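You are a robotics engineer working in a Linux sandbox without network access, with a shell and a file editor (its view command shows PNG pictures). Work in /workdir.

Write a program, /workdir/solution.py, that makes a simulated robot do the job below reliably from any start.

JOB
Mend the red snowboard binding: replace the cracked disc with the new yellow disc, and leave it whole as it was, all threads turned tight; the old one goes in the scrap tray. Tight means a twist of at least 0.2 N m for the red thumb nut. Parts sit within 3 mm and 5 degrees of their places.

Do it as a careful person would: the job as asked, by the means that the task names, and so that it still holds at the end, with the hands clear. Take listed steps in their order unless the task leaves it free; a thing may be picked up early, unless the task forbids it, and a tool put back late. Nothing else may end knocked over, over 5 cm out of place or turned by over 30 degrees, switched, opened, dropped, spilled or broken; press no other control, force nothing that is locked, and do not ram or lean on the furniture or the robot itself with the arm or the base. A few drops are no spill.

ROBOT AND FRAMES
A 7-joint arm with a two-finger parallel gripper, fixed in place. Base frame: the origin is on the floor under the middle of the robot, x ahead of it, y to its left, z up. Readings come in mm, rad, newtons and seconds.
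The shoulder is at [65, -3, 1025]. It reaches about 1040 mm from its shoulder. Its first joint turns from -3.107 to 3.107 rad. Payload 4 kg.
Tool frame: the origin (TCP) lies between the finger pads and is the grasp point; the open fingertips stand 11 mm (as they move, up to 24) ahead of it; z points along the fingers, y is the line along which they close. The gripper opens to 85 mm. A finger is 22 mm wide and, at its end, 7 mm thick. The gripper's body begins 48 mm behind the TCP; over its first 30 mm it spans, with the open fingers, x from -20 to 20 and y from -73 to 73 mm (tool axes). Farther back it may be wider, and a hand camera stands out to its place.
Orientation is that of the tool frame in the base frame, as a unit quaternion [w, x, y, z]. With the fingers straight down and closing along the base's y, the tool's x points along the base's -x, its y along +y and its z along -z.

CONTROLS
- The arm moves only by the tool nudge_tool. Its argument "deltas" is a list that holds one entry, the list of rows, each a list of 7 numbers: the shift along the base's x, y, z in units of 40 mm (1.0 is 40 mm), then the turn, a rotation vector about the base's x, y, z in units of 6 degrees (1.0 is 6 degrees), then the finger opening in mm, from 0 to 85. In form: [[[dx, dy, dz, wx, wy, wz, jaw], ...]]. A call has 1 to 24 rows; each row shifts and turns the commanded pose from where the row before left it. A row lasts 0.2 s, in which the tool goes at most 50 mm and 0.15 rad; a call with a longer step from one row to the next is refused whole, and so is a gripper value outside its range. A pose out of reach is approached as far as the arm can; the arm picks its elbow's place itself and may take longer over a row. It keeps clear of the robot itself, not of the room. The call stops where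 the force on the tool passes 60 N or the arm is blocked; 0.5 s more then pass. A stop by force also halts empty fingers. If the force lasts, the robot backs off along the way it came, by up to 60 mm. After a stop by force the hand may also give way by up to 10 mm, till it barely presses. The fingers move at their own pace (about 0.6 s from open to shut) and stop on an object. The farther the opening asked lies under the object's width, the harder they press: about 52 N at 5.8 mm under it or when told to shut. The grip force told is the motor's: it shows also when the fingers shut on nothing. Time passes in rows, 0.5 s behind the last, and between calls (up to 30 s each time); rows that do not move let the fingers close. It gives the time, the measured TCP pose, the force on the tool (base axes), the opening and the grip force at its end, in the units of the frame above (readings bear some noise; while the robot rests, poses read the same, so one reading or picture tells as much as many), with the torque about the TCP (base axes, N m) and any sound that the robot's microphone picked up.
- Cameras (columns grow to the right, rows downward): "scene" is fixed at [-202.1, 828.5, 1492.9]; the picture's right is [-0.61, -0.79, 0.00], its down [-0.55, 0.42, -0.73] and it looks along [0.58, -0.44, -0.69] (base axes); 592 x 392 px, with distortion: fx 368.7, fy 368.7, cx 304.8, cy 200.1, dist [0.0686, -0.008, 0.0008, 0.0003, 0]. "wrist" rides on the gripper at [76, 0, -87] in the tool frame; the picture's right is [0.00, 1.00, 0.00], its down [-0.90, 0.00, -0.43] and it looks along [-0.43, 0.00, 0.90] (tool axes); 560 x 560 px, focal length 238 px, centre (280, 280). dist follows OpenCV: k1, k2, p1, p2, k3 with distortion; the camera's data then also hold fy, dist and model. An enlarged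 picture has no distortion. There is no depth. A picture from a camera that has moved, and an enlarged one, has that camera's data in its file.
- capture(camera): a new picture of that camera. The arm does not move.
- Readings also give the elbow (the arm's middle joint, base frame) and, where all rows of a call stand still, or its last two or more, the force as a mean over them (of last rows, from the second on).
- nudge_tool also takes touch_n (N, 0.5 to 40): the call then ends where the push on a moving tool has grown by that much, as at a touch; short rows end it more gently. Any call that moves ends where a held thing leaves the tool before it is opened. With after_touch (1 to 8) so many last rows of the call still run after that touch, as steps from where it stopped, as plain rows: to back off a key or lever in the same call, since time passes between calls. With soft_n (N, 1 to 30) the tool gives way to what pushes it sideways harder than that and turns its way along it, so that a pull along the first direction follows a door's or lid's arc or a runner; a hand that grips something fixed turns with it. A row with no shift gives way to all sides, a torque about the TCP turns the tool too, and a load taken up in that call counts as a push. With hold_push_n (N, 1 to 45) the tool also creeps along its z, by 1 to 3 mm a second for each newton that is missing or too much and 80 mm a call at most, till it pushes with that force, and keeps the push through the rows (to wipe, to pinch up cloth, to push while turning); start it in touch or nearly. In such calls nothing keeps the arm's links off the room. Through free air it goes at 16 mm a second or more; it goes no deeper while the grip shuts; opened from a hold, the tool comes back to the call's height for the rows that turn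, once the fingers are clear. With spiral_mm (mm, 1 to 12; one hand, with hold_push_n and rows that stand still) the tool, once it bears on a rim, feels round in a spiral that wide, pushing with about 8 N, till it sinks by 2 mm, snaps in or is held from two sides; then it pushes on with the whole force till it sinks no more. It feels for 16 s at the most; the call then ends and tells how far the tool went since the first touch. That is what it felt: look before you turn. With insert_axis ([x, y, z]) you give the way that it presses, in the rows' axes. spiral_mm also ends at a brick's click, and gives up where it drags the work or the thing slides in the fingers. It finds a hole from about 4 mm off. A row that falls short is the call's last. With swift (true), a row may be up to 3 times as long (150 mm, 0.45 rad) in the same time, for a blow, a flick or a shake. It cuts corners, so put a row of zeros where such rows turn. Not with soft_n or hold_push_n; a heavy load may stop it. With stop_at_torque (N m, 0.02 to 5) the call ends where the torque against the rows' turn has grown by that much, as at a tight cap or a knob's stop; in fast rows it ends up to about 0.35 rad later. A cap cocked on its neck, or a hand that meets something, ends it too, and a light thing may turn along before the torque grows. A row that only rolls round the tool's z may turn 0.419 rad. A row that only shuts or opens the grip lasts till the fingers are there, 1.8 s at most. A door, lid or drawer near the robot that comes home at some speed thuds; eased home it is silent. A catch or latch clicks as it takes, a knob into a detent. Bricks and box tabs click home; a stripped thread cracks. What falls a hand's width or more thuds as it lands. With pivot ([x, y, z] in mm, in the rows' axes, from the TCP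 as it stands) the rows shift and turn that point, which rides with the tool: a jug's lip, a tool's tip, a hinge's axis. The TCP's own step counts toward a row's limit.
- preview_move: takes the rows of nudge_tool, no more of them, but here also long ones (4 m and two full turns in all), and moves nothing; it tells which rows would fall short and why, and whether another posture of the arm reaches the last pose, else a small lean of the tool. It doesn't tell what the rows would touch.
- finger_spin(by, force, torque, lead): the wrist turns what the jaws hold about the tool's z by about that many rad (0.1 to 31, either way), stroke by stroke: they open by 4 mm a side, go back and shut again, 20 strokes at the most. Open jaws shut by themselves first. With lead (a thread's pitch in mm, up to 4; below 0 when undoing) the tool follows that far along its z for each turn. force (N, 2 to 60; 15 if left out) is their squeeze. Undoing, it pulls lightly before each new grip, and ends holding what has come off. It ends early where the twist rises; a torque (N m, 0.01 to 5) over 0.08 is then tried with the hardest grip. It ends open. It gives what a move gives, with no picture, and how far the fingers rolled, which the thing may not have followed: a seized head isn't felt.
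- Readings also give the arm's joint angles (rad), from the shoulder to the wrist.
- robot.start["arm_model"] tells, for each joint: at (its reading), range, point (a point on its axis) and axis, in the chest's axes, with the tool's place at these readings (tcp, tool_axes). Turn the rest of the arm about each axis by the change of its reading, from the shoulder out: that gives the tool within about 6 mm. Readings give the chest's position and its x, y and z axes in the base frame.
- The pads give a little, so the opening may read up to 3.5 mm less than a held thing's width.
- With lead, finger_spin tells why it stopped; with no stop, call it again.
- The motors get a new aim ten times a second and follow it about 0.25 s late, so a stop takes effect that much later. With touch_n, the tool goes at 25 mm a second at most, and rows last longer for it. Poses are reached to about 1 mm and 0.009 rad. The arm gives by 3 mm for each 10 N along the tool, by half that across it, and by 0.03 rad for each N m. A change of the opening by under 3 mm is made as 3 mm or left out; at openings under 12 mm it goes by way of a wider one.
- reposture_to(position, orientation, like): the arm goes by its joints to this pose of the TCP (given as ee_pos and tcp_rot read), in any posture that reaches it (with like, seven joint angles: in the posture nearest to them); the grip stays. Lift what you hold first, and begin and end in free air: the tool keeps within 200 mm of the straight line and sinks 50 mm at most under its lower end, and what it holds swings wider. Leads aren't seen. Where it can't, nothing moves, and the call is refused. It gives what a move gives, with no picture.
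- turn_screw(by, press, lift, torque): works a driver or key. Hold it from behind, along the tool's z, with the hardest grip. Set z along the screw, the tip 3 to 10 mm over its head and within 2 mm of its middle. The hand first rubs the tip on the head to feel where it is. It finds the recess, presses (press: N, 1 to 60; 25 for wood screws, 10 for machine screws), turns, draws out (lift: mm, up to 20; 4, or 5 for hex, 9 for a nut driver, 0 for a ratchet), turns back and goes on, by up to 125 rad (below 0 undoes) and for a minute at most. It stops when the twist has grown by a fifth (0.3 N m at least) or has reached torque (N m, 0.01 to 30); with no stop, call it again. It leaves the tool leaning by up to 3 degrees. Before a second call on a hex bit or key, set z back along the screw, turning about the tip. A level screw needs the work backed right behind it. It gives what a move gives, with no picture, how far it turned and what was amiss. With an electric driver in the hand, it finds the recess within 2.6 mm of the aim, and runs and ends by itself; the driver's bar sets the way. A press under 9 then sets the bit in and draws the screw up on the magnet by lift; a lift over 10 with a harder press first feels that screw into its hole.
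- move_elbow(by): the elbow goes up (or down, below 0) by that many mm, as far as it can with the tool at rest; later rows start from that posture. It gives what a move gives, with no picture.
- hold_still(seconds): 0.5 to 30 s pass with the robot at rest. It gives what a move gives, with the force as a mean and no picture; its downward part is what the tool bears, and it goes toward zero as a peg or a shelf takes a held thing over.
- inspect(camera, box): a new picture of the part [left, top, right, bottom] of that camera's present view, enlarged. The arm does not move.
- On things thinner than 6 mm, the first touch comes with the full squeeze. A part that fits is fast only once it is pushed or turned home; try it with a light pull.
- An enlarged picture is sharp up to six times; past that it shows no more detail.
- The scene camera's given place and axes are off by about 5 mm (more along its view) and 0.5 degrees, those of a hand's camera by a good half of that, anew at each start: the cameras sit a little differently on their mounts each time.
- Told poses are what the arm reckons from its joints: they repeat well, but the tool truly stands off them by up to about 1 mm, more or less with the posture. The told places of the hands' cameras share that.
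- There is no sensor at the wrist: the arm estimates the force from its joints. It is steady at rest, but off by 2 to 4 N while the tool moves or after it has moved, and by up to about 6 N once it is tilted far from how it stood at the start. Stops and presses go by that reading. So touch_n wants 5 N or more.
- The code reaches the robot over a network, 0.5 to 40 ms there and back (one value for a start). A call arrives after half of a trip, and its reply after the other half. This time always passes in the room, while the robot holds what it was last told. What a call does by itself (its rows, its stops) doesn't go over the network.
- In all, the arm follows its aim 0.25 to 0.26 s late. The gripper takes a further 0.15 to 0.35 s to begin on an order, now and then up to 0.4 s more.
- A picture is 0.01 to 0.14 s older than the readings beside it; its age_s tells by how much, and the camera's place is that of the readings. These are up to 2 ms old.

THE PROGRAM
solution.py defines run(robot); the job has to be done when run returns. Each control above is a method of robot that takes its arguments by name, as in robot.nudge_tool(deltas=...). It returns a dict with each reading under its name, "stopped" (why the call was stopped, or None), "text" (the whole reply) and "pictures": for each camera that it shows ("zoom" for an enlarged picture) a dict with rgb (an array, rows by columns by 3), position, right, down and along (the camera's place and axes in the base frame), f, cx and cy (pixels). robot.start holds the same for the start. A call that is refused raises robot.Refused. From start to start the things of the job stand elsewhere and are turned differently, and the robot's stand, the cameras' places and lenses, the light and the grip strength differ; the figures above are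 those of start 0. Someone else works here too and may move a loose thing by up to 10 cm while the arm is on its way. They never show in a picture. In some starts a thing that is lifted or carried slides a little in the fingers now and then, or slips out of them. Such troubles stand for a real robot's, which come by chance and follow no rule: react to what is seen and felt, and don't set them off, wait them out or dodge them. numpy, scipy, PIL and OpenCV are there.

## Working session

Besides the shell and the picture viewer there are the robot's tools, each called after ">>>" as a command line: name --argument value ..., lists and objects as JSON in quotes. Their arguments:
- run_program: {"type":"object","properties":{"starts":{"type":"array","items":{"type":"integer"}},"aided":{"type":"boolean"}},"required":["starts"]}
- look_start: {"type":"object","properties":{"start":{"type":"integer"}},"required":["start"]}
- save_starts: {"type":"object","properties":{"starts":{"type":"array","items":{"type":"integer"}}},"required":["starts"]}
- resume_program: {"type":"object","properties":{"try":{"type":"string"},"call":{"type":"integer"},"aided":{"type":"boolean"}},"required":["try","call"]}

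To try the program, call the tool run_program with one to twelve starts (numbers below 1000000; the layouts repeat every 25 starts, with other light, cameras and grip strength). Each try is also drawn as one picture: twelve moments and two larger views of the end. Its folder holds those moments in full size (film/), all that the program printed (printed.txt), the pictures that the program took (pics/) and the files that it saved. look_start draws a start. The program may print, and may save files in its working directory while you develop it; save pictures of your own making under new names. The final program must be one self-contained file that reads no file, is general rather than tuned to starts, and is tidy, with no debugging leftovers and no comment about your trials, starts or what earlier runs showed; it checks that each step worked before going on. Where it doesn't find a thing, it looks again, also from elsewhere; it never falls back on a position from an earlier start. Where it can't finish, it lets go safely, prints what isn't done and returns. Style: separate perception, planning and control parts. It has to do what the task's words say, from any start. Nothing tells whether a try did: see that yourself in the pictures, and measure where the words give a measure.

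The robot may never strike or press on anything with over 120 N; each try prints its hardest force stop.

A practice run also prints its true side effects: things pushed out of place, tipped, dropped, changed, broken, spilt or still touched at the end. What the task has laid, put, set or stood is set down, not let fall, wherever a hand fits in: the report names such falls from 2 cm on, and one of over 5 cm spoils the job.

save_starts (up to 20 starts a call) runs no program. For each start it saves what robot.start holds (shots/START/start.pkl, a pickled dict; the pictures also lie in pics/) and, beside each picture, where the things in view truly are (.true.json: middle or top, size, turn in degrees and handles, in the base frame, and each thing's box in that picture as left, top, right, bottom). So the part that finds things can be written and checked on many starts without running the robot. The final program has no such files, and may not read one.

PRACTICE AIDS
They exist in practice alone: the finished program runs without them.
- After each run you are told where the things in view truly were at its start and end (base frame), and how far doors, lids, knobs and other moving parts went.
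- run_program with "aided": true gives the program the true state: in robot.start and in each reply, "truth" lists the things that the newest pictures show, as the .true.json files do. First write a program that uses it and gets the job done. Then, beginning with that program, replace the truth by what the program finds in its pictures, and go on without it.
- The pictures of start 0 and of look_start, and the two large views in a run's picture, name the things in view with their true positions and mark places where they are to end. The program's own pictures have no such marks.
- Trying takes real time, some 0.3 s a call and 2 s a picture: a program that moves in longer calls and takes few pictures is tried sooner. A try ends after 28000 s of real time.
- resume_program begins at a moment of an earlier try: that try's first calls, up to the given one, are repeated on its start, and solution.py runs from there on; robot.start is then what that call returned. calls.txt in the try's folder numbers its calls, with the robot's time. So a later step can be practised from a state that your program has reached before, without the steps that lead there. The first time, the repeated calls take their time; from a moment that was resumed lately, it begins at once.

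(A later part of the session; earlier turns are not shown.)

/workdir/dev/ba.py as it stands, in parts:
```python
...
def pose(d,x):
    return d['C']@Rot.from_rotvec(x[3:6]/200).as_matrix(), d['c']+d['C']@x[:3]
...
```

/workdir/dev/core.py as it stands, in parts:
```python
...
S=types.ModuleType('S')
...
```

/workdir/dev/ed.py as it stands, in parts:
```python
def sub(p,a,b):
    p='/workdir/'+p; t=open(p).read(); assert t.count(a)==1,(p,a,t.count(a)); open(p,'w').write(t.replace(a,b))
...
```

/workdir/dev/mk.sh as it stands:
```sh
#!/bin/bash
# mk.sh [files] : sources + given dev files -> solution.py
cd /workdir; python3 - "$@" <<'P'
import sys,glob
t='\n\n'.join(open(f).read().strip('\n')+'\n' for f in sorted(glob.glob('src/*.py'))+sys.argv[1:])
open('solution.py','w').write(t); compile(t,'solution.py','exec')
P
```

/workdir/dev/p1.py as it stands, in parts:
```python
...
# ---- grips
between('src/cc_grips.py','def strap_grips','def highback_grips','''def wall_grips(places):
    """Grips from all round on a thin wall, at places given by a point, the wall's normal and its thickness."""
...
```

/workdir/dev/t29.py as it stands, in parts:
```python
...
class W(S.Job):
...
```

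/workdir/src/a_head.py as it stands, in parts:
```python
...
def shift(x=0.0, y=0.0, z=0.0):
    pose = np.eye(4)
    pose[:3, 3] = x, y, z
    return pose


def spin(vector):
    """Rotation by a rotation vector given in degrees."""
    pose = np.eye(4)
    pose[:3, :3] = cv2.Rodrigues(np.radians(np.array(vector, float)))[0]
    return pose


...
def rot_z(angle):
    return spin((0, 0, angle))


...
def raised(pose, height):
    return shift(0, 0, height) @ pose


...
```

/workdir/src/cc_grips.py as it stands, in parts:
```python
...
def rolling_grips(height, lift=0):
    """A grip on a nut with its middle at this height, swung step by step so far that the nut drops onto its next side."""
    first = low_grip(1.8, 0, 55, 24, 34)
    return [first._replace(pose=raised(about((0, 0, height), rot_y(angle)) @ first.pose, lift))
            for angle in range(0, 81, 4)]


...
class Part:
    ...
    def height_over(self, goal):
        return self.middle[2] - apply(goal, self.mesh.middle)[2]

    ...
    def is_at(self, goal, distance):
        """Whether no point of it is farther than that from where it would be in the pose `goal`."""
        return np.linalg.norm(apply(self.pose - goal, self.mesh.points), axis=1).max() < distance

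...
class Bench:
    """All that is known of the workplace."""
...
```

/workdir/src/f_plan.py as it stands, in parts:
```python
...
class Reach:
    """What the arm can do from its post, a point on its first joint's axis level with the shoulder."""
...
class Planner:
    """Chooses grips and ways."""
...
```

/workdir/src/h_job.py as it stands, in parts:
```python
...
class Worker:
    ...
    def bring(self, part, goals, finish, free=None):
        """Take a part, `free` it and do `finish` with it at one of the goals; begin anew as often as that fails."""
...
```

```bash
cd /workdir; cat src/g_arm.py src/e_eyes.py; diff bak/src_035/h_job.py src/h_job.py
```

```text
# ================================================================ control: the arm

class Arm:
    """Moves the tool and keeps the latest readings, all in the frame `self.frame`."""

    GIVE = np.array([0.15, 0.15, 0.3])      # mm per newton, in the tool's axes

    def __init__(self, robot):
        self.robot, self.frame, self.reply = robot, HOME, robot.start
        self.reach = Reach(np.add(self.reply["chest position"], (60, 0, 0)))
        self.aim, self.jaw, self.sounds = self.tool, 85.0, []

    @property
    def tool(self):
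        pose = shift(*self.reply["ee_pos"])
        pose[:3, :3] = Rotation.from_quat(np.roll(self.reply["tcp_rot"], -1)).as_matrix()
        return inv(self.frame) @ pose

    @property
    def force(self):
        return self.frame[:3, :3].T @ self.reply["wrist_force"]

    @property
    def width(self):
        return float(self.reply["grip_width"])

    @property
    def is_tangled(self):
        """Whether the shoulder or the wrist has gone over to its mirror posture."""
        _, shoulder, _, _, forearm, _, _ = np.degrees(self.reply["joint angles"])
        return shoulder < 0 or abs(forearm) > 100

    def reframe(self, frame):
        """Go over to a frame given in the present one."""
        self.frame, self.aim = self.frame @ frame, inv(frame) @ self.aim
        self.reach.post = apply(inv(frame), self.reach.post)

    def note(self, reply):
        """Take in a reply; returns why the call ended early, or None."""
        self.reply = reply
        self.sounds += [line for line in reply["text"].splitlines() if line.startswith("heard")]
        if reply["stopped"]:
            self.aim = self.tool
            if "left the tool" in reply["stopped"]:
                raise Slipped
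        return reply["stopped"]

    def heard(self, sound):
        return any(sound in line for line in self.sounds)

    def deltas(self, poses):
        """The rows that lead from the present aim through the poses."""
        rows = []
        for last, pose in zip([self.aim] + poses, poses):
            offset, turn = pose[:3, 3] - last[:3, 3], rotvec(pose @ inv(last))
            rows.append([*self.frame[:3, :3] @ offset / 40, *self.frame[:3, :3] @ turn / 6, self.jaw])
        return [np.array(rows).tolist()]

    def send(self, poses, **options):
        """Run through the poses; returns why that ended early, or None."""
        for first in range(0, len(poses), 24):
            batch = poses[first:first + 24]
            deltas, self.aim = self.deltas(batch), batch[-1]
            stopped = self.note(self.robot.nudge_tool(deltas=deltas, **options))
            if stopped:
                return stopped
        return None

    def move(self, goal, step=20.0, **options):
        return self.send(self.reach.route(self.aim, goal, step), **options)

    def rest(self, rows=2, **options):
        return self.send([self.aim] * rows, **options)

    def set_jaw(self, opening):
        self.jaw = float(opening)
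        self.rest(1)

    def path(self, corners, step):
        return [pose for start, corner in zip([self.aim] + corners, corners)
                for pose in self.reach.route(start, corner, step) + [corner]]

    def can_travel(self, corners):
        """Whether the arm, in its present posture, would get through all these poses."""
        poses = self.path(corners, 60)
        samples = poses[::-(len(poses) // 24 + 1)][::-1]
        return "would fall short" not in self.robot.preview_move(deltas=self.deltas(samples))["text"]

    def untangle(self):
        """Take the plain posture, with the elbow up and the wrist bent down, at the pose that the tool has."""
        outward = heading(self.frame[:3, :3] @ (self.tool[:3, 3] - self.reach.post))
        plain = np.radians([outward, 16, 0, 77, 0, 25, self.reach.twist(self.tool)]).tolist()
        with suppress(self.robot.Refused):
            self.note(self.robot.reposture_to(position=self.reply["ee_pos"], orientation=self.reply["tcp_rot"],
                                              like=plain))
        self.aim = self.tool

    def travel(self, corners, step):
        """Go through free air by way of these poses."""
        if self.send(self.path(corners, step)):
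            self.move(raised(self.aim, 20))
            raise Trouble("something is in the arm's way")
        sag = self.reach.elbow_sag(self.tool, apply(inv(self.frame), self.reply["elbow"]))
        if sag > 30:
            self.note(self.robot.move_elbow(by=float(min(sag - 5, 400))))
        if not within(self.tool, self.aim, 3, 2):
            self.settle(corners[-1])

    def settle(self, goal):
        """Come to a pose nearby in free air as exactly as the arm can."""
        self.move(goal)
        for _ in range(3):
            self.rest(1)
            if within(self.tool, goal, 0.45, 0.3):
                break
            error, gain = inv(goal) @ self.tool, 1 if apart(self.tool, goal)[0] > 2 else 0.75
            self.aim = goal @ screw(gain * np.append(error[:3, 3], rotvec(error)))
            self.move(goal)

    def feel(self, goal, force=7):
        """Go slowly toward a pose till something is touched; returns how far short of it the tool is."""
        self.move(goal, 4, touch_n=force)
        return apart(self.tool, goal)[0]

    def ease(self):
        """Give way till the tool no longer presses or pulls."""
        for _ in range(4):
            if length(self.force) < 6:
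                break
            self.move(self.aim @ shift(*self.GIVE * (self.force @ self.aim[:3, :3])))
        self.aim = self.tool

    def press(self, most=50):
        """Push down ever harder till something snaps home; returns whether it did."""
        for wanted in (22, 32, 42, most, most, most):
            if self.heard("snap") or self.force[2] > most - 3:
                break
            if self.move(raised(self.aim, -max(wanted - self.force[2], 3) * 0.3), 3):
                break
        self.ease()
        return self.heard("snap")

    def is_held_down(self):
        """Try with a light pull whether what the fingers hold is fast."""
        start, height = self.aim, self.tool[2, 3]
        self.move(raised(start, 5))
        if self.tool[2, 3] > height + 2.5:
            return False
        self.move(start)
        return True

    def roll_to(self, twist, rise=0.0, **options):
        """Roll the upright tool about its own axis to that twist, rising by `rise` first."""
        start, turn = raised(self.aim, rise), twist - self.reach.twist(self.aim)
        count = int(abs(turn) / 22) + 1
        return self.send([start] + [start @ rot_z(-turn * k / count) for k in range(1, count + 1)], **options)

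    def tighten(self, torque):
        """Turn what lies between the fingers clockwise to that torque; returns whether it was reached."""
        for _ in range(4):
            self.note(self.robot.finger_spin(by=15, force=30, torque=torque, lead=PITCH))
            self.aim, self.jaw = self.tool, self.width
            if "torque asked for" in self.reply["text"]:
                return True
        return False
ON_LEVEL = [8, 8, 0.3, 0.3, 0.3, 8]
UPRIGHT = [10, 10, 10, 0.3, 0.3, 15]
ANYHOW = [10, 10, 10, 15, 15, 15]
IN_FINGERS = [6, 0.7, 6, 2, 8, 2]
ARM_ERROR = [1, 1, 1, 0.1, 0.1, 0.1]
MOUNT_ERROR = [3, 3, 8, 0.5, 0.5, 0.05]     # from above, a roll of the camera looks like a turn of the thing seen
CERTAIN, SURE, SURE_IN_HAND = 0.82, 0.7, 0.55     # shares of an outline that must agree


def recognise(views, mesh, material, others, point, turns, spread, level=None, tries=4):
    """The best pose of a mesh near a point, starting from the given turns, and how well it agrees."""
    poses = [fit(views, mesh, pose, others, spread, mesh.radius / 8 + 2)[0]
             for _, pose in guesses(views, mesh, material, others, point, turns, level)[:tries]]
    return max(((pose, agreement_of(views, mesh, pose, others)) for pose in poses), key=lambda found: found[1])


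def agreement_of(views, mesh, pose, others):
    """How well the views that show a mesh agree with this pose, if each may be off as far as the arm can be."""
    shown = [view for view in views if is_in_sight(view, mesh, pose, others)]
    return float(np.mean([fit([view], mesh, pose, others, ARM_ERROR, 2.5)[1] for view in shown] or 0))


def is_in_sight(view, mesh, pose, others):
    """Whether a fair part of a mesh in this pose lies in the picture and is not hidden by other things."""
    local = apply(inv(view.pose) @ pose, mesh.cloud[::len(mesh.cloud) // 200])
    pixels = view.pixels(local)
    return np.mean(view.holds(pixels) & (Cover(view, others + view.hand()).first(pixels)[0] > local[:, 2] - 2)) > 0.4


def recognise_anyhow(views, mesh, material, others, point):
    """Like `recognise`, for a thing that may have fallen over in any way."""
    def likeliest(turns, count, angle):
        poses = [pose for _, pose in guesses(views, mesh, material, others, point, turns)]
        poses.sort(key=partial(is_sunk, mesh))
        return distinct([shift(*-pose[:3, 3]) @ pose for pose in poses], count, angle)

    turns = all_turns()
    for keep, step in ((24, 12), (16, 8), (10, 5)):
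        best = likeliest(turns, keep, 2 * step)
        turns = best + [spin(step * axis) @ turn for turn in best for axis in np.vstack([np.eye(3), -np.eye(3)])]
    pose, agreement = recognise(views, mesh, material, others, point, likeliest(turns, 8, 15), ANYHOW, tries=8)
    return pose, 0.0 if is_sunk(mesh, pose) else agreement


def identify(views, mesh, material, others, point):
    """The pose of a loose thing near a point, and how well it agrees; in doubt it lies right side up."""
    evidence = views, mesh, material, others, point
    pose, agreement = recognise(*evidence, yaws(360, 8), UPRIGHT, tries=6)
    gap = heights_over_ground(mesh, pose).min()
    stands = -8 < gap < 2.5
    upright = raised(pose, -gap * stands), agreement
    if stands and agreement > CERTAIN:
        return upright
    fallen = recognise_anyhow(*evidence)
    lean = shift(*-fallen[0][:3, 3]) @ fallen[0] @ (HOME if tilt_of(fallen[0]) < 90 else DOWNWARD)
    leaning = recognise(*evidence, [lean @ turn for turn in yaws(360, 8)], ANYHOW)
    doubts = 0, 0.04, 0.04 if tilt_of(fallen[0]) < 135 else 0.09
    return max(zip((upright, leaning, fallen), doubts), key=lambda pair: pair[0][1] - pair[1])[0]


def heights_over_ground(mesh, pose):
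    points = apply(pose, mesh.cloud[::10])
    return points[:, 2] - ground(points)


def is_sunk(mesh, pose):
    """Whether a mesh in this pose would lie in the board or the table rather than on them."""
    return np.mean(heights_over_ground(mesh, pose) < -12) > 0.15


def distinct(turns, count, angle):
    """The first so many turns that differ from each other by more than an angle."""
    kept = []
    for turn in turns:
        if len(kept) < count and all(apart(turn, other)[1] > angle for other in kept):
            kept.append(turn)
    return kept


def find_binding(view, mesh, level, allowed):
    """The pose of the whole binding standing at about that level, or None."""
    found = [guesses([view], mesh, RED, [], point, yaws(360), level + mesh.middle[2])[0]
             for point in spots(view, mesh, RED, [], level + mesh.middle[2], allowed)]
    likeness, pose = max(found, key=lambda guess: guess[0], default=(0, None))
    return fit([view], mesh, pose, [], [20, 20, 10, 0.05, 0.05, 10], 15)[0] if likeness > 0.55 else None


def find_in_hand(view, mesh, pose, others):
    """The pose of a held mesh that may have slid and swung from `pose`, and how well it agrees."""
    best = (pose, 0.0)
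    for swing in (0, 7, -7, 15, -15, 25, -25, 35, -35, 45, -45):
        for slide in (0, 7, 14, 21, 28):
            start = shift(0, 0, -slide) @ view.tool @ rot_y(swing) @ inv(view.tool) @ pose
            found = fit([view], mesh, start, others, IN_FINGERS, 5, pivot=view.tool)[:2]
            best = max(best, found, key=lambda found: found[1])
            if best[1] > SURE:
                return best
    return best


def grey_balance(views, bodies):
    """Gains for red, green and blue that make the grey surfaces look grey."""
    colours = []
    for view in views:
        grid = pixel_grid(view.size / 2, 6, 45)
        colours.append(view.sample(grid)[Cover(view, bodies + view.hand()).chart(grid) == GREY, :3])
    grey = np.median(np.vstack(colours), axis=0)
    return grey.mean() / grey


def camera_pose(picture):
    pose = shift(*picture["position"])
    pose[:3, :3] = np.transpose([picture["right"], picture["down"], picture["along"]])
    return pose


class Eyes:
    """Takes pictures and knows where they were taken from."""

    def __init__(self, arm):
        self.arm, self.lens = arm, arm.robot.start["pictures"]["wrist"]
        self.mount = inv(arm.tool) @ camera_pose(self.lens)
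        self.balance = np.ones(3)

    def scene(self):
        picture = self.arm.robot.capture(camera="scene")["pictures"]["scene"]
        return View(picture, inv(self.arm.frame) @ camera_pose(picture))

    def wrist(self, points=None, spare=12):
        """The hand camera's whole view, or an enlargement of the points with some mm to spare."""
        self.arm.rest(1)
        camera = self.arm.tool @ self.mount
        if points is None:
            reply = self.arm.robot.capture(camera="wrist")
        else:
            reply = self.arm.robot.inspect(camera="wrist", box=self.box(apply(inv(camera), points), spare))
        picture = reply["pictures"]["wrist" if points is None else "zoom"]
        return View(picture, camera, self.balance, self.arm.tool, self.arm.width)

    def box(self, local, spare):
        """A square of the view round points given in the camera's frame."""
        size = min(np.shape(self.lens["rgb"])[:2])
        scale = self.lens["f"] / np.maximum(local[:, 2:], 30)
        pixels = local[:, :2] * scale + (self.lens["cx"], self.lens["cy"])
        low, high = np.clip((pixels - spare * scale).min(0), 0, size), np.clip((pixels + spare * scale).max(0), 0, size)
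        side = int(np.clip((high - low).max(), size / 6, size - 2))
        corner = np.clip((low + high - side) / 2, 0, size - side).astype(int).tolist()
        return corner + [corner[0] + side, corner[1] + side]
36c36,37
<             raise Trouble("the arm does not get where it has to go")
---
>             self.arm.aim = self.arm.tool
>             raise OutOfReach("the arm does not get where it has to go")
51,54c52,56
<         tool = next(self.planner.viewpoints(self.eyes.mount, np.array(point, float), distance, angles, self.load), None)
<         if tool is not None:
<             self.go(tool, 85)
<         return tool is not None
---
>         for tool in self.planner.viewpoints(self.eyes.mount, np.array(point, float), distance, angles, self.load):
>             with suppress(OutOfReach):
>                 self.go(tool, 85)
>                 return True
>         return False
159c161
<         """Find a part anew."""
---
>         """Find a part anew; if it is not to be seen, take away what may hide it."""
161,162c163,166
<         if not any(self.examine(part, point) for point in self.sweep(part)):
<             raise Trouble(f"the {part.name} is nowhere to be found")
---
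>         while not any(self.examine(part, point) for point in self.sweep(part)):
>             part.pose = last
>             if self.load or not self.make_room(part):
>                 raise Trouble(f"the {part.name} is nowhere to be found")
169,170c173,175
<             self.go(tool, 85)
<             views.append(self.eyes.wrist([point], 1.3 * part.mesh.radius + 20))
---
>             with suppress(OutOfReach):
>                 self.go(tool, 85)
>                 views.append(self.eyes.wrist([point], 1.3 * part.mesh.radius + 20))
245d249
<         self.arm.feel(raised(goal, 8) @ self.hold, 10)
247c251,254
<             self.arm.feel(raised(goal, -6) @ self.hold, 6)
---
>             self.arm.feel(raised(goal, 8) @ self.hold, 10)
>             for _ in range(2):
>                 if self.arm.feel(raised(goal, -6) @ self.hold, 6) < 9:
>                     break
249,250c256,257
<             if part.height_over(goal) < 4:
<                 part.pose = goal
---
>             self.sight_load()
>             if part.is_at(raised(goal, min(part.height_over(goal), 0)), 3.5):
311a319,322
>             except OutOfReach:
>                 part.mistrust(transfer.grip)
>                 if self.load:
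>                     self.put_aside()
```

```bash
cd /workdir; cat dev/ed.py; cat dev/t29.py; cat dev/mki.py; cat dev/inject.py; cat dev/lay.py
```

```text
def sub(p,a,b):
    p='/workdir/'+p; t=open(p).read(); assert t.count(a)==1,(p,a,t.count(a)); open(p,'w').write(t.replace(a,b))
def between(p,a,b,new):
    p='/workdir/'+p; t=open(p).read(); i=t.index(a); j=t.index(b,i) if b else len(t); open(p,'w').write(t[:i]+new+t[j:])
# dropped nuts: is there a chain of means to the stud?
from core import *
import time,collections
POSTS=[[-523,28],[-622,-72],[-455,-80],[-572,-122],[-522,78],[-622,-23],[-472,-72],[-573,-23]]
rng=np.random.default_rng(int(sys.argv[1]))
class W(S.Job):
    def __init__(s,b,P): s.bench,s.planner,s.log=b,P,[]
    def take(s,part,t): s.load=part; s.t=t; s.log.append(f"{part.name[:5]}:w{t.grip.width:.0f},c{t.grip.cost:.0f},{S.tilt_of(part.pose@t.grip.pose@S.DOWNWARD):.0f}>{S.tilt_of(t.goal@t.grip.pose@S.DOWNWARD):.0f}->{S.apply(t.goal,part.mesh.middle)[:2].round().astype(int)}"); return True
    def lift(s,p): p.fast=False; return True
    def locate(s,p): pass
    def set_down(s,g):
        if 20<S.tilt_of(g)<60: g=S.shift(*S.apply(g,s.load.mesh.middle)[:2],S.apply(g,s.load.mesh.points)[:,2].min()-4)
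        s.load.pose=g; return True
    def click_home(s,g): s.load.pose=g; s.load.fast=True; return True
    def drag(s,p):
        q=s.planner.pull(p)
        if q is None: raise S.Trouble('x')
        s.log.append(f'pull{q[1][:2,3].round()}'); p.pose=q[1]@p.pose
C=collections.Counter()
for trial in range(int(sys.argv[2])):
    post=np.array(POSTS[trial%8]+[254.]); b=S.Bench(); P=S.Planner(b,S.Reach(post))
    b.new_disc.pose=S.HOME; b.tray.pose=S.shift(-70,400,-32)@S.rot_z(90); b.old_disc.pose=b.tray.pose@S.shift(0,0,3.5)
    for q in (b.strap,b.highback,b.footbed,*b.nuts): q.pose=q.park; q.fast=False
    p=b.nuts[0]; room=P.room(p); edge=rng.random()<.3
    while True:
        xy=rng.normal(0,55),rng.uniform(-260,60); z=S.ground(np.array([[*xy,0]]))[0]
        if abs(abs(xy[0])-97)<6: continue
        if abs(xy[1])<48 and abs(xy[0])<85: z=5 if np.hypot(*xy)>57 else 7.7
        pose=S.shift(*xy,z)@S.rot_z(rng.uniform(0,360))@(S.shift(-5,0,12.1)@S.rot_y(90) if edge else S.HOME)
        c=S.apply(pose,p.mesh.cloud)
        if room.misses(c[c[:,2]>z+2.2],1.8): break
    p.pose=pose; at=p.middle.round(); w=W(b,P); t=time.time()
    try: w.bring(p,[p.home@t for t in S.yaws(360,30)],w.click_home); ok=True
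    except S.Trouble as e: ok=False
    C[edge,ok]+=1
    if not ok or len(w.log)>2+edge or edge and len(sys.argv)>3: print('ok ' if ok else 'BAD','edge' if edge else 'flat',post[:2].round(),at,round(S.heading(pose[:3,2])),' '.join(w.log)[:230],f'{time.time()-t:.0f}s',flush=True)
print(C)
import sys,pickle,os
plan,stop=eval(sys.argv[1]),sys.argv[2]
keys={}
for k in plan:
    p=pickle.load(open(f'/workdir/shots/{k}/start.pkl','rb'))['pictures']['scene']; keys[k]=[*map(float,p['position']),float(p['f'])]
open('/tmp/inj.py','w').write(open('/workdir/dev/inject.py').read().replace('__KEYS__',repr(keys)).replace('__PLAN__',repr(plan)).replace('__STOP__',repr(stop)))
os.system('/workdir/dev/mk.sh dev/dbg.py /tmp/inj.py')
# ---- practice only: drop loads on purpose to exercise the recoveries
KEYS=__KEYS__
PLAN=__PLAN__
STOP=__STOP__
_travel=Arm.travel
def _inj(s,corners,step):
    j=DBG['job']
    if s.reply['time_s']>1900 and not DBG.get('late'): DBG['late']=1; raise Trouble('time limit')
    if j.load and apart(s.aim,corners[-1])[0]>60:
        for item in DBG['todo']:
            if item[0]==j.load.name:
                item[1]-=1
                if item[1]==0:
                    poses=[]
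                    for a,b in zip([s.aim]+corners,corners): poses+=s.reach.route(a,b,step)+[b]
                    xy=np.array([length((q-poses[0])[:2,3]) for q in poses]); cut=int(np.argmax(xy>=item[2]*xy.max()))
                    cut=max(cut-2,0); s.send(poses[:cut]); s.jaw=min(s.width+14,85); s.send(poses[cut:cut+4] or [s.aim]*2)
                    say('INJECT drop',j.load.name,state()); raise Slipped
    return _travel(s,corners,step)
Arm.travel=_inj
def _harness(s,kind,attr,dx,dy,yaw):
    p=getattr(s.bench,attr); new=shift(dx,dy,0)@about(p.middle,rot_z(yaw))@p.pose; say('INJECT',kind,attr)
    if kind=='belief': p.pose=new
    if kind=='push': s.bring(p,[new],s.slide_to,lambda _:True)
_steps=Job.steps
def _st(s):
    p=s.arm.robot.start['pictures']['scene']; k=min(KEYS,key=lambda k:length(np.subtract(KEYS[k],[*p['position'],p['f']]))); DBG['todo']=[list(x) for x in PLAN.get(k,[])] if length(np.subtract(KEYS[k],[*p['position'],p['f']]))<.01 else []
    for name,step in _steps(s):
        if STOP and name.startswith(STOP): break
        for item in DBG.get('todo',[]):
            if item[0]=='@' and name.startswith(item[1]) and not DBG.get(str(item)):
                DBG[str(item)]=1; yield 'harness',partial(_harness,s,item[2],*item[3:])
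        yield name,step
    yield 'last look',lambda:s.face((0,-40,0),380) and s.eyes.wrist()
Job.steps=_st
_thread=Job.start_thread
def _th(s,goal):
    for item in DBG['todo']:
        if item[0] in('flip','edge') and s.load is s.bench.nuts[item[1]] and item[2]>0:
            item[2]-=1; DBG['edge']=item[0]=='edge'; say('INJECT no thread'); return False
    return _thread(s,goal)
Job.start_thread=_th
_roll=Job.roll_nut
def _ro(s,swing):
    DBG['rolls']=DBG.get('rolls',0)+1
    if DBG.get('edge') and DBG['rolls']==2: say('INJECT left on edge'); return
    _roll(s,swing); s.arm.robot.capture(camera='wrist'); say('rolled',state(),np.degrees(s.arm.reply['joint angles']).round(),[x.get('tilt') for x in DBG['truth'] or [] if x['name'].startswith('red thumb')])
Job.roll_nut=_ro
from core import *
from layouts import layout
import re,os
def _report():
    out={}
    for k in range(25):
        T=layout(k); out[k]=T
    return out
EXTRA={14:dict(tray=((113,651),-45))}
def scene(k):
    """bench with everything parked, post, disc pose"""
    T=layout(k); bp=T['red baseplate']; yaw=bp['yaw']+90
    s=np.array(T['red highback']['centre'][:2])-bp['centre'][:2]; yaw+=180*round((S.heading(s)-yaw)/180)
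    F=S.shift(*bp['centre'][:2],772)@S.rot_z(yaw)@S.shift(-4.2,0,0); post=S.apply(S.inv(F),(60,0,1025))
    b=S.Bench(); y=T.get('yellow disc'); tr=T.get('bind scrap')
    if y is None or tr is None:
        for f in sorted(glob.glob(f'/workdir/runs/0*_start*/*_rec.pkl'),reverse=True):
            if int(re.search(r'start(\d+)',f)[1])%25==k:
                t={x['name']:x for x in pickle.load(open(f,'rb'))['truth'] or []}
                y=y or t.get('yellow disc'); tr=tr or t.get('bind scrap')
                if y and tr: break
        if k in EXTRA: tr=dict(top=[*EXTRA[k]['tray'][0],744],yaw=EXTRA[k]['tray'][1])
    b.new_disc.pose=S.shift(*S.apply(S.inv(F),y['centre'])[:2],-32.5)@S.rot_z(y['yaw']+90-yaw)
    b.tray.pose=S.shift(*S.apply(S.inv(F),tr['top'])[:2],-32)@S.rot_z(tr['yaw']-yaw); b.old_disc.pose=b.tray.pose@S.shift(0,0,3.5)
    for q in (b.strap,b.highback,b.footbed,*b.nuts): q.pose=q.park; q.fast=False
    return b,S.Planner(b,S.Reach(post)),F
def describe(P,part,t):
    if not t: return 'NONE'
    tool=part.pose@t.grip.pose; ask=S.wrap(S.lean_and_facing(t.grip.pose)[1],90)
    return f"w{t.grip.width} ask{ask:.0f} tilt{S.tilt_of(tool@S.DOWNWARD):.0f} c{t.cost:.0f} {P.reach.wrist_angles(tool).round()}"
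if __name__=='__main__':
    for k in range(25):
        b,P,F=scene(k); d=b.new_disc; G=[S.HOME,S.rot_z(180)]
        plain=[g for g in d.grips if abs(S.wrap(S.lean_and_facing(g.pose)[1],90))<1]
        print(k,P.reach.post[:2].round(),d.middle[:2].round(),'r',round(S.length((d.middle-P.reach.post)[:2])),'bar',round(S.wrap(S.heading(d.pose[:3,0])-P.reach.outward(d.middle),180)),'tray',b.tray.middle[:2].round(),'|',describe(P,d,P.transfer(d,d.pose,G,d.grips)),'|',describe(P,d,P.transfer(d,d.pose,G,plain)),'|',describe(P,d,P.transfer(d,d.pose,G,[g for g in plain if g.width<50])),flush=True)
```

```bash
cd /workdir/dev; python3 - <<'E'
from ed import *
sub('src/cc_grips.py','''    """A grip on a nut with its middle at this height, swung step by step so far that the nut drops onto its next side."""''','''    """A grip on a nut with its middle at this height, swung step by step till the nut would drop on its next side."""''')
sub('src/h_job.py','''            if part.is_at(raised(goal, min(part.height_over(goal), 0)), 3.5):
                break
''','''            if part.is_at(raised(goal, min(part.height_over(goal), 0)), 3.5):
                part.pose = goal
                break
''')
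E
cd ..; awk 'length>120{print FILENAME": "FNR}' src/*.py; dev/mk.sh; cat dev/core.py; cd dev; (timeout 560 python3 t29.py 1 24 v > /tmp/t29a.txt 2>&1 &) ; timeout 560 python3 t29.py 2 24 v > /tmp/t29b.txt 2>&1; cat /tmp/t29a.txt /tmp/t29b.txt
```

```text
import sys, types, glob, pickle
sys.path.insert(0,'/workdir/dev')
import numpy as np, cv2
np.set_printoptions(suppress=True, precision=2, linewidth=200)
S=types.ModuleType('S')
exec(compile(''.join(open(f).read() for f in sorted(glob.glob('/workdir/src/*.py'))),'S','exec'),S.__dict__)
def draw(view, bodies, scale=1, outl=None, hand=False):
    im=(255*(np.clip(view.image[...,:3],0,255)/255)**.75).astype(np.uint8)
    im=cv2.resize(im,None,fx=scale,fy=scale,interpolation=cv2.INTER_CUBIC)
    cov=S.Cover(view,list(bodies)+view.hand())
    for m,p in bodies:
        o=S.Outline(view,m,p,cov)
        for q,h in zip(o.pixels,o.hued): cv2.circle(im,tuple(((q+.5)*scale-.5).round().astype(int).tolist()),1 if scale>1 else 0,(0,255,0) if h else (0,255,255),-1)
    if hand:
        g=np.stack(np.meshgrid(np.arange(0,560,5),np.arange(0,560,5)),-1).reshape(-1,2)
        for q in g[cov.first(g)[1]==S.HAND]: cv2.circle(im,tuple((q*scale).astype(int).tolist()),0,(255,0,255),-1)
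    return im
def sheet(ims, cols=3, f='/workdir/pics/m.png'):
    h=max(i.shape[0] for i in ims); w=max(i.shape[1] for i in ims)
    W=np.zeros((h*((len(ims)+cols-1)//cols),w*cols,3),np.uint8)
    for k,i in enumerate(ims): W[(k//cols)*h:(k//cols)*h+i.shape[0],(k%cols)*w:(k%cols)*w+i.shape[1]]=i
    cv2.imwrite(f,W[...,::-1])

MOUNT=np.eye(4); MOUNT[:3,:3]=np.array([[0,1,0],[-.9029,0,-.4299],[-.4299,0,.9029]]).T; MOUNT[:3,3]=76.3,0,-86.8
def told(pic):
    C=np.eye(4); C[:3,:3]=np.array([pic['right'],pic['down'],pic['along']]).T; C[:3,3]=pic['position']; return C
def load(f,mount=MOUNT,frame=np.eye(4),balance=(1,1,1)):
    d=pickle.load(open(f,'rb')); T=S.inv(frame)@d['tool']
    scene=d['pic']['rgb'].shape[0]!=560
    v=S.View(d['pic'],S.inv(d['frame']@frame)@told(d['pic']) if scene else T@mount,balance,T,d['jaw']); v.d=d; return v
def pp(P): return f"{P[:3,3].round(2)} {S.rotvec(P).round(2)}"
def case(f):
    d=pickle.load(open(f,'rb')); d['V']=[S.View(v['pic'],v['pose'],v['balance'],v['tool'],v['jaw']) for v in d['views']]
    b=S.Bench()
    for p,(n,pose) in zip(b.parts,d['parts']): p.pose=pose
    d['bench']=b; d['T']={x['name']:x for x in d['truth'] or []}; return d
def agree_im(d, mesh=None, k=0):
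    b=d['bench']; v=d['V'][k]; pose=d['pose']
    part=min((p for p in b.parts[1:] if p.pose is not None),key=lambda p:np.abs(p.pose-pose).sum()+(0 if mesh is None or p.name==mesh else 1e6))
    cov=S.Cover(v,[(part.mesh,pose)]+b.bodies(part)+v.hand()); w=max(3.0,v.scale(S.apply(pose,part.mesh.middle)))
    o=S.Outline(v,part.mesh,pose,cov).search(w); ok=o.found&(np.abs(o.misses(S.inv(v.pose)@pose))<w/2)
    im=np.ascontiguousarray((255*(np.clip(v.image[...,:3],0,255)/255)**.8).astype(np.uint8))
    for q,g,h in zip(o.pixels,ok,o.hued):
        if h: cv2.circle(im,tuple(q.round().astype(int).tolist()),1 if g else 2,(0,255,0) if g else (0,0,255),-1)
    return im
BAD edge [-572. -122.] [116. -60. -20.] -80 strap:w44,c0,0>0->[  0 135] 179s
ok  edge [-573.  -23.] [ 15. -30.  20.] -59 thumb:w24,c20,22>24->[ -15 -120] thumb:w24,c0,0>0->[25  0] 79s
ok  edge [-523.   28.] [ -16. -125.   12.] -148 thumb:w24,c0,10>43->[-10 135] thumb:w24,c0,0>0->[25  0] 82s
ok  edge [-523.   28.] [ -18. -242.   12.] 99 thumb:w24,c0,0>0->[ -15 -120] strap:w44,c0,0>0->[ 132 -160] pull[15. 26.] thumb:w24,c0,0>42->[  65 -160] thumb:w24,c0,0>0->[25  0] 369s
ok  flat [-622.  -23.] [  79. -244.    5.] 0 strap:w44,c15,15>15->[  0 135] thumb:w24,c42,24>24->[  65 -160] thumb:w24,c0,0>0->[25  0] 51s
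```

```bash
cd /workdir/dev; cat > t31.py <<'E'
# thrown strap of 035_start22
from core import *
import time
src=open('t29.py').read(); exec(src[src.index('class W'):src.index('C=collections')])
b=S.Bench(); P=S.Planner(b,S.Reach(np.array([-622,-72,254.])))
b.new_disc.pose=S.HOME; b.tray.pose=S.shift(-70,400,-32)@S.rot_z(90); b.old_disc.pose=b.tray.pose@S.shift(0,0,3.5)
p=b.strap; p.fast=False; p.pose=S.shift(335.7,-166.8,5.9)@S.spin((-3.2,-77,-3.6))
print(p.middle)
w=W(b,P); t=time.time()
try: w.bring(p,[S.HOME],w.click_home); print('ok')
except S.Trouble as e: print('BAD')
print(w.log,time.time()-t)
E
timeout 500 python3 t31.py; cat dbg.py; cat brief.sh
```

```text
[ 273.46 -162.04  -15.45]
BAD
[] 8.208371639251709
# ---- debugging harness (never part of the final program)
import pickle, time, functools, traceback
np.set_printoptions(suppress=True, linewidth=200, precision=1)
LOG=open('log.txt','w')
DBG = dict(job=None, n=0, truth={}, depth=0, t0=time.time())
def pp(P): return 'None' if P is None else f"{P[:3,3].round(1)}{rotvec(P).round(1)}".replace('  ',' ')
def say(*a):
    j=DBG['job']; print(f"[{j.arm.reply['time_s']:.0f}]"+' '*DBG['depth'],*a,flush=True,file=LOG)
def state():
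    a=DBG['job'].arm; lean,fac=lean_and_facing(a.tool)
    return f"p={a.tool[:3,3]} l={lean[:2].round()} f={fac:.0f} F={a.force.round()} w={a.width}"
TN={'strap':'red strap','highback':'red highback','footbed':'red-striped footbed','thumb nut':'red thumb nut','cracked disc':'cracked disc','yellow disc':'yellow disc','scrap tray':'bind scrap','baseplate':'red baseplate'}
def true_of(part):
    a=DBG['job'].arm; out=[]
    for x in DBG['truth'] or []:
        if x['name'].startswith(TN.get(part.name,'?')):
            out.append((apply(inv(a.frame),x.get('centre',x.get('top'))),x))
    if not out or part.pose is None: return ''
    c,x=min(out,key=lambda o:length(o[0]-part.middle))
    return f"TRUTH-err {(part.middle-c).round(1)} dyaw {wrap(heading((a.frame@part.pose)[:3,0])-x.get('yaw',0),90):.1f} tilt {tilt_of(part.pose):.1f}/{x.get('tilt')}"
class Spy:
    def __init__(s,r): s.r=r; s.start=r.start; s.Refused=r.Refused
    def __getattr__(s,n):
        f=getattr(s.r,n)
        def g(**k):
            r=f(**k)
            if r.get('truth') and n in('capture','inspect'):
                t=r['truth']; DBG['truth']=t['things'] if isinstance(t,dict) else t
            if n=='move_elbow': say('move_elbow',k,np.degrees(r['joint angles']).round())
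            if n not in('capture','inspect','preview_move'):
                ex=[l[:130] for l in r['text'].split('\n') if l and not l.startswith(('time_s','ee_pos','tcp_rot','wrist_','grip_w','grasp_f','joint a','elbow','chest','truth','joints allow','mean force','stops so far'))]; ex=[l.split('; the commanded')[0].replace('changed by as much as was asked','touch') for l in ex]
                if ex and DBG['job']: print(f"[{r['time_s']:.0f}]"+' '*DBG['depth'],'  !',' | '.join(ex).replace('the force on the tool','F'),flush=True,file=LOG)
            return r
        return g
def overlay(views,bodies,name):
    ims=[]
    for v in views:
        im=np.ascontiguousarray((255*(np.clip(v.image[...,:3],0,255)/255)**.8).astype(np.uint8))
        cov=Cover(v,bodies+v.hand())
        if bodies:
            o=Outline(v,*bodies[0],cov)
            for q in o.pixels: cv2.circle(im,tuple(q.round().astype(int).tolist()),1,(0,255,0),-1)
        ims.append(im)
    cv2.imwrite(name+'.jpg',np.hstack(ims)[...,::-1],[cv2.IMWRITE_JPEG_QUALITY,80])
def dump(tag,views,mesh,pose,others,**extra):
    DBG['n']+=1; name=f"{DBG['n']:03d}_{tag}"; j=DBG['job']
    overlay(views,([(mesh,pose)] if pose is not None else [])+list(others),name)
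    pickle.dump(dict(views=[dict(pic=v.pic,pose=v.pose,tool=v.tool,jaw=v.jaw,balance=v.balance) for v in views],pose=pose,frame=j.arm.frame,post=j.reach.post,
        parts=[(p.name,p.pose) for p in j.bench.parts],truth=DBG['truth'],load=j.load and j.load.name,**extra),open(name+'.pkl','wb'))
    return name[:3]
_vi=View.__init__
def _v(s,picture,pose,balance=(1,1,1),tool=None,jaw=None): _vi(s,picture,pose,balance,tool,jaw); s.pic=picture; s.balance=balance; DBG['view']=s
View.__init__=_v
_fit=fit
def fit(*a,**k):
    r=_fit(*a,**k); DBG['fit']=(a[0],a[1],r[0],a[3],r[1],a[2]); return r
_rec=recognise
def recognise(views,mesh,material,others,point,*a,**k):
    t=time.time(); r=_rec(views,mesh,material,others,point,*a,**k); say('recognise',dump('rec',views,mesh,r[0],others,point=point,material=material),np.round(point),pp(r[0]),round(r[1],2),f'{time.time()-t:.0f}s'); return r
_fih=find_in_hand
def find_in_hand(view,mesh,pose,others):
    r=_fih(view,mesh,pose,others); d=inv(view.tool)@r[0]@inv(pose)@view.tool
    say('in-hand',dump('hand',[view],mesh,r[0],others,start=pose),'moved',pp(d),round(r[1],2)); return r
_spots=spots
def spots(view,mesh,material,others,*a,**k):
    r=_spots(view,mesh,material,others,*a,**k)
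    if DBG['job'] and not DBG.get('quiet'): say('spots',dump('spots',[view],mesh,None,[],material=material),[p.round().tolist() for p in r])
    return r
def trace(cls,name,after=None,before=True):
    if not hasattr(cls,name): return
    f=getattr(cls,name)
    @functools.wraps(f)
    def g(s,*a,**k):
        if before: say(name,*[x.name for x in a if isinstance(x,Part)])
        DBG['depth']+=1
        try: r=f(s,*a,**k)
        except Exception as e:
            DBG['depth']-=1
            if not getattr(e,'said',0): say('EXC in',name,repr(e),state()); e.said=1
            raise
        DBG['depth']-=1
        if after: after(s,r,*a)
        return r
    setattr(cls,name,g)
def _conf(s,r,part,*a):
    if 'fit' in DBG and part.pose is not None:
        v,m,p,o,ag,p0=DBG['fit']; say('confirm',part.name,dump('conf',v,m,p,o,start=p0),r,round(ag,2),'moved',np.round(apart(p,p0,m.middle),1),pp(p),true_of(part))
def _cal(s,r,*a):
    v,m,p,o,ag,p0=DBG['fit']; say('calibrate',dump('cal',v,m,HOME,o),pp(p),round(ag,2),'post',s.reach.post.round(),'z',s.arm.frame[2,3].round(2),true_of(s.bench.baseplate))
trace(Worker,'calibrate',_cal,False); trace(Worker,'confirm',_conf,False)
trace(Worker,'search',lambda s,r,p,*a:say('found',pp(p.pose),true_of(p))); trace(Worker,'bring')
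trace(Worker,'take',lambda s,r,p,t:say('take',r,'cost',round(t.cost),state(),'goal',pp(t.goal)),False)
trace(Worker,'sight_load',lambda s,r:say('  load',pp(s.load.pose),true_of(s.load)),False)
trace(Worker,'let_go',lambda s,r,*a:say('let go',state()),False)
for n in ('press','is_held_down','tighten','feel'): trace(Arm,n,lambda s,r,*a,n=n:say(n,np.round(r,1) if n=='feel' else r,state()),False)
def _tr(s,r,*a):
    sag=s.reach.elbow_sag(s.tool,apply(inv(s.frame),s.reply['elbow']))
    if sag>20: say('sag',round(sag),np.degrees(s.reply['joint angles']).round(),state())
trace(Arm,'travel',_tr,False)
trace(Worker,'find_tray',lambda s,r:say('tray',pp(s.bench.tray.pose),true_of(s.bench.tray)))
trace(Worker,'lower_into',lambda s,r,*a:say('lower_into',r,state()),False)
_ji=Job.__init__
def _j(s,robot): _ji(s,robot); DBG['job']=s
Job.__init__=_j
_run=run
def run(robot):
    try: _run(Spy(robot))
    except Exception: traceback.print_exc(); traceback.print_exc(file=LOG)
    print('real',round(time.time()-DBG['t0']),'cpu',round(time.process_time()))
for n in ('lift','set_down'): trace(Worker,n,lambda s,r,*a,n=n:r or say(n,'FAILED',state()),False)
for n in ('start_thread','screw_on','seat','click_home'): trace(Job,n,lambda s,r,*a,n=n:say(n,r if r else 'FAILED'),False)
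trace(Job,'measure_baseplate',lambda s,r:say('baseplate',pp(s.bench.baseplate.pose)),False)
trace(Worker,'put_aside'); trace(Worker,'make_room')
trace(Part,'mistrust',lambda s,r,g:say('MISSED',s.name,g.width,DBG.get('shut')),False)
trace(Arm,'set_jaw',lambda s,r,o:DBG.update(shut=s.width) if o==0 else 0,False)
_so=Planner.stopover
def _s(s,part,goals):
    t=time.time(); r=_so(s,part,goals); say('STOPOVER',part.name,pp(part.pose),'->',r and (pp(r.goal),pp(r.grip.pose),round(r.cost)),f'{time.time()-t:.0f}s'); return r
Planner.stopover=_s
trace(Arm,'untangle',lambda s,r:say('UNTANGLED',np.degrees(s.reply['joint angles']).round(),state()),False)
trace(Arm,'can_travel',lambda s,r,c:r or say('CANNOT TRAVEL',np.degrees(s.reply['joint angles']).round(),state(),pp(c[-1])),False)
trace(Worker,'drag',lambda s,r,p:say('DRAGGED',pp(p.pose),true_of(p))); trace(Job,'turn_over')
#!/bin/bash
# brief.sh run : the unusual lines of each log
for d in $(ls -dv /workdir/runs/$1_start*); do echo "== $(basename $d) $(tail -1 $d/log.txt | cut -c1-8) $(head -c 300 $d/printed.txt | tr '\n' ' ')"
python3 - $d <<'P'
import sys,re
L=open(sys.argv[1]+'/log.txt').read().split('\n')
for l in L:
    odd=re.search(r'EXC|DRAGGED|turn_over|rolled|move_elbow|UNTANGLED|CANNOT|FAILED|MISSED|make_room|STOPOVER|put_aside|False|Error|INJECT|search (?!yellow)|left the tool|thud|crack\b|blocked|force',l) and 'is_held_down' not in l
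    m=re.search(r'in-hand \d+ moved \[(.*?)\]\[(.*?)\] ([\d.]+)',l)
    if m: odd=max(abs(float(x)) for x in m[1].split())>2.5 or max(abs(float(x)) for x in m[2].split())>3 or float(m[3])<.62
    m=re.search(r'confirm.* True ([\d.]+) moved \[(.*?)\]',l)
    if m: odd=float(m[1])<.76 or float(m[2].split()[0])>3
    if odd: print(re.sub(' +',' ',l)[:190])
P
done
```

```bash
cd /workdir/dev; sed -i "s/p=getattr(s.bench,attr);/p=eval('s.bench.'+attr);/" inject.py; python3 mki.py "{3:[('edge',0,3)],5:[('edge',1,3)],6:[('@','tighten','push','strap',-68,0,0),('@','tighten','belief','nuts[0]',-45,30,0)],8:[('highback',1,0.5)],10:[('highback',2,0.3)],12:[('thumb nut',3,0.5),('yellow disc',1,0.6)]}" ""; cd ..; rm -rf bak/src_036; cp -r src bak/src_036; python3 -c "import ast;ast.parse(open('solution.py').read())"
```

```text
(no output)
```

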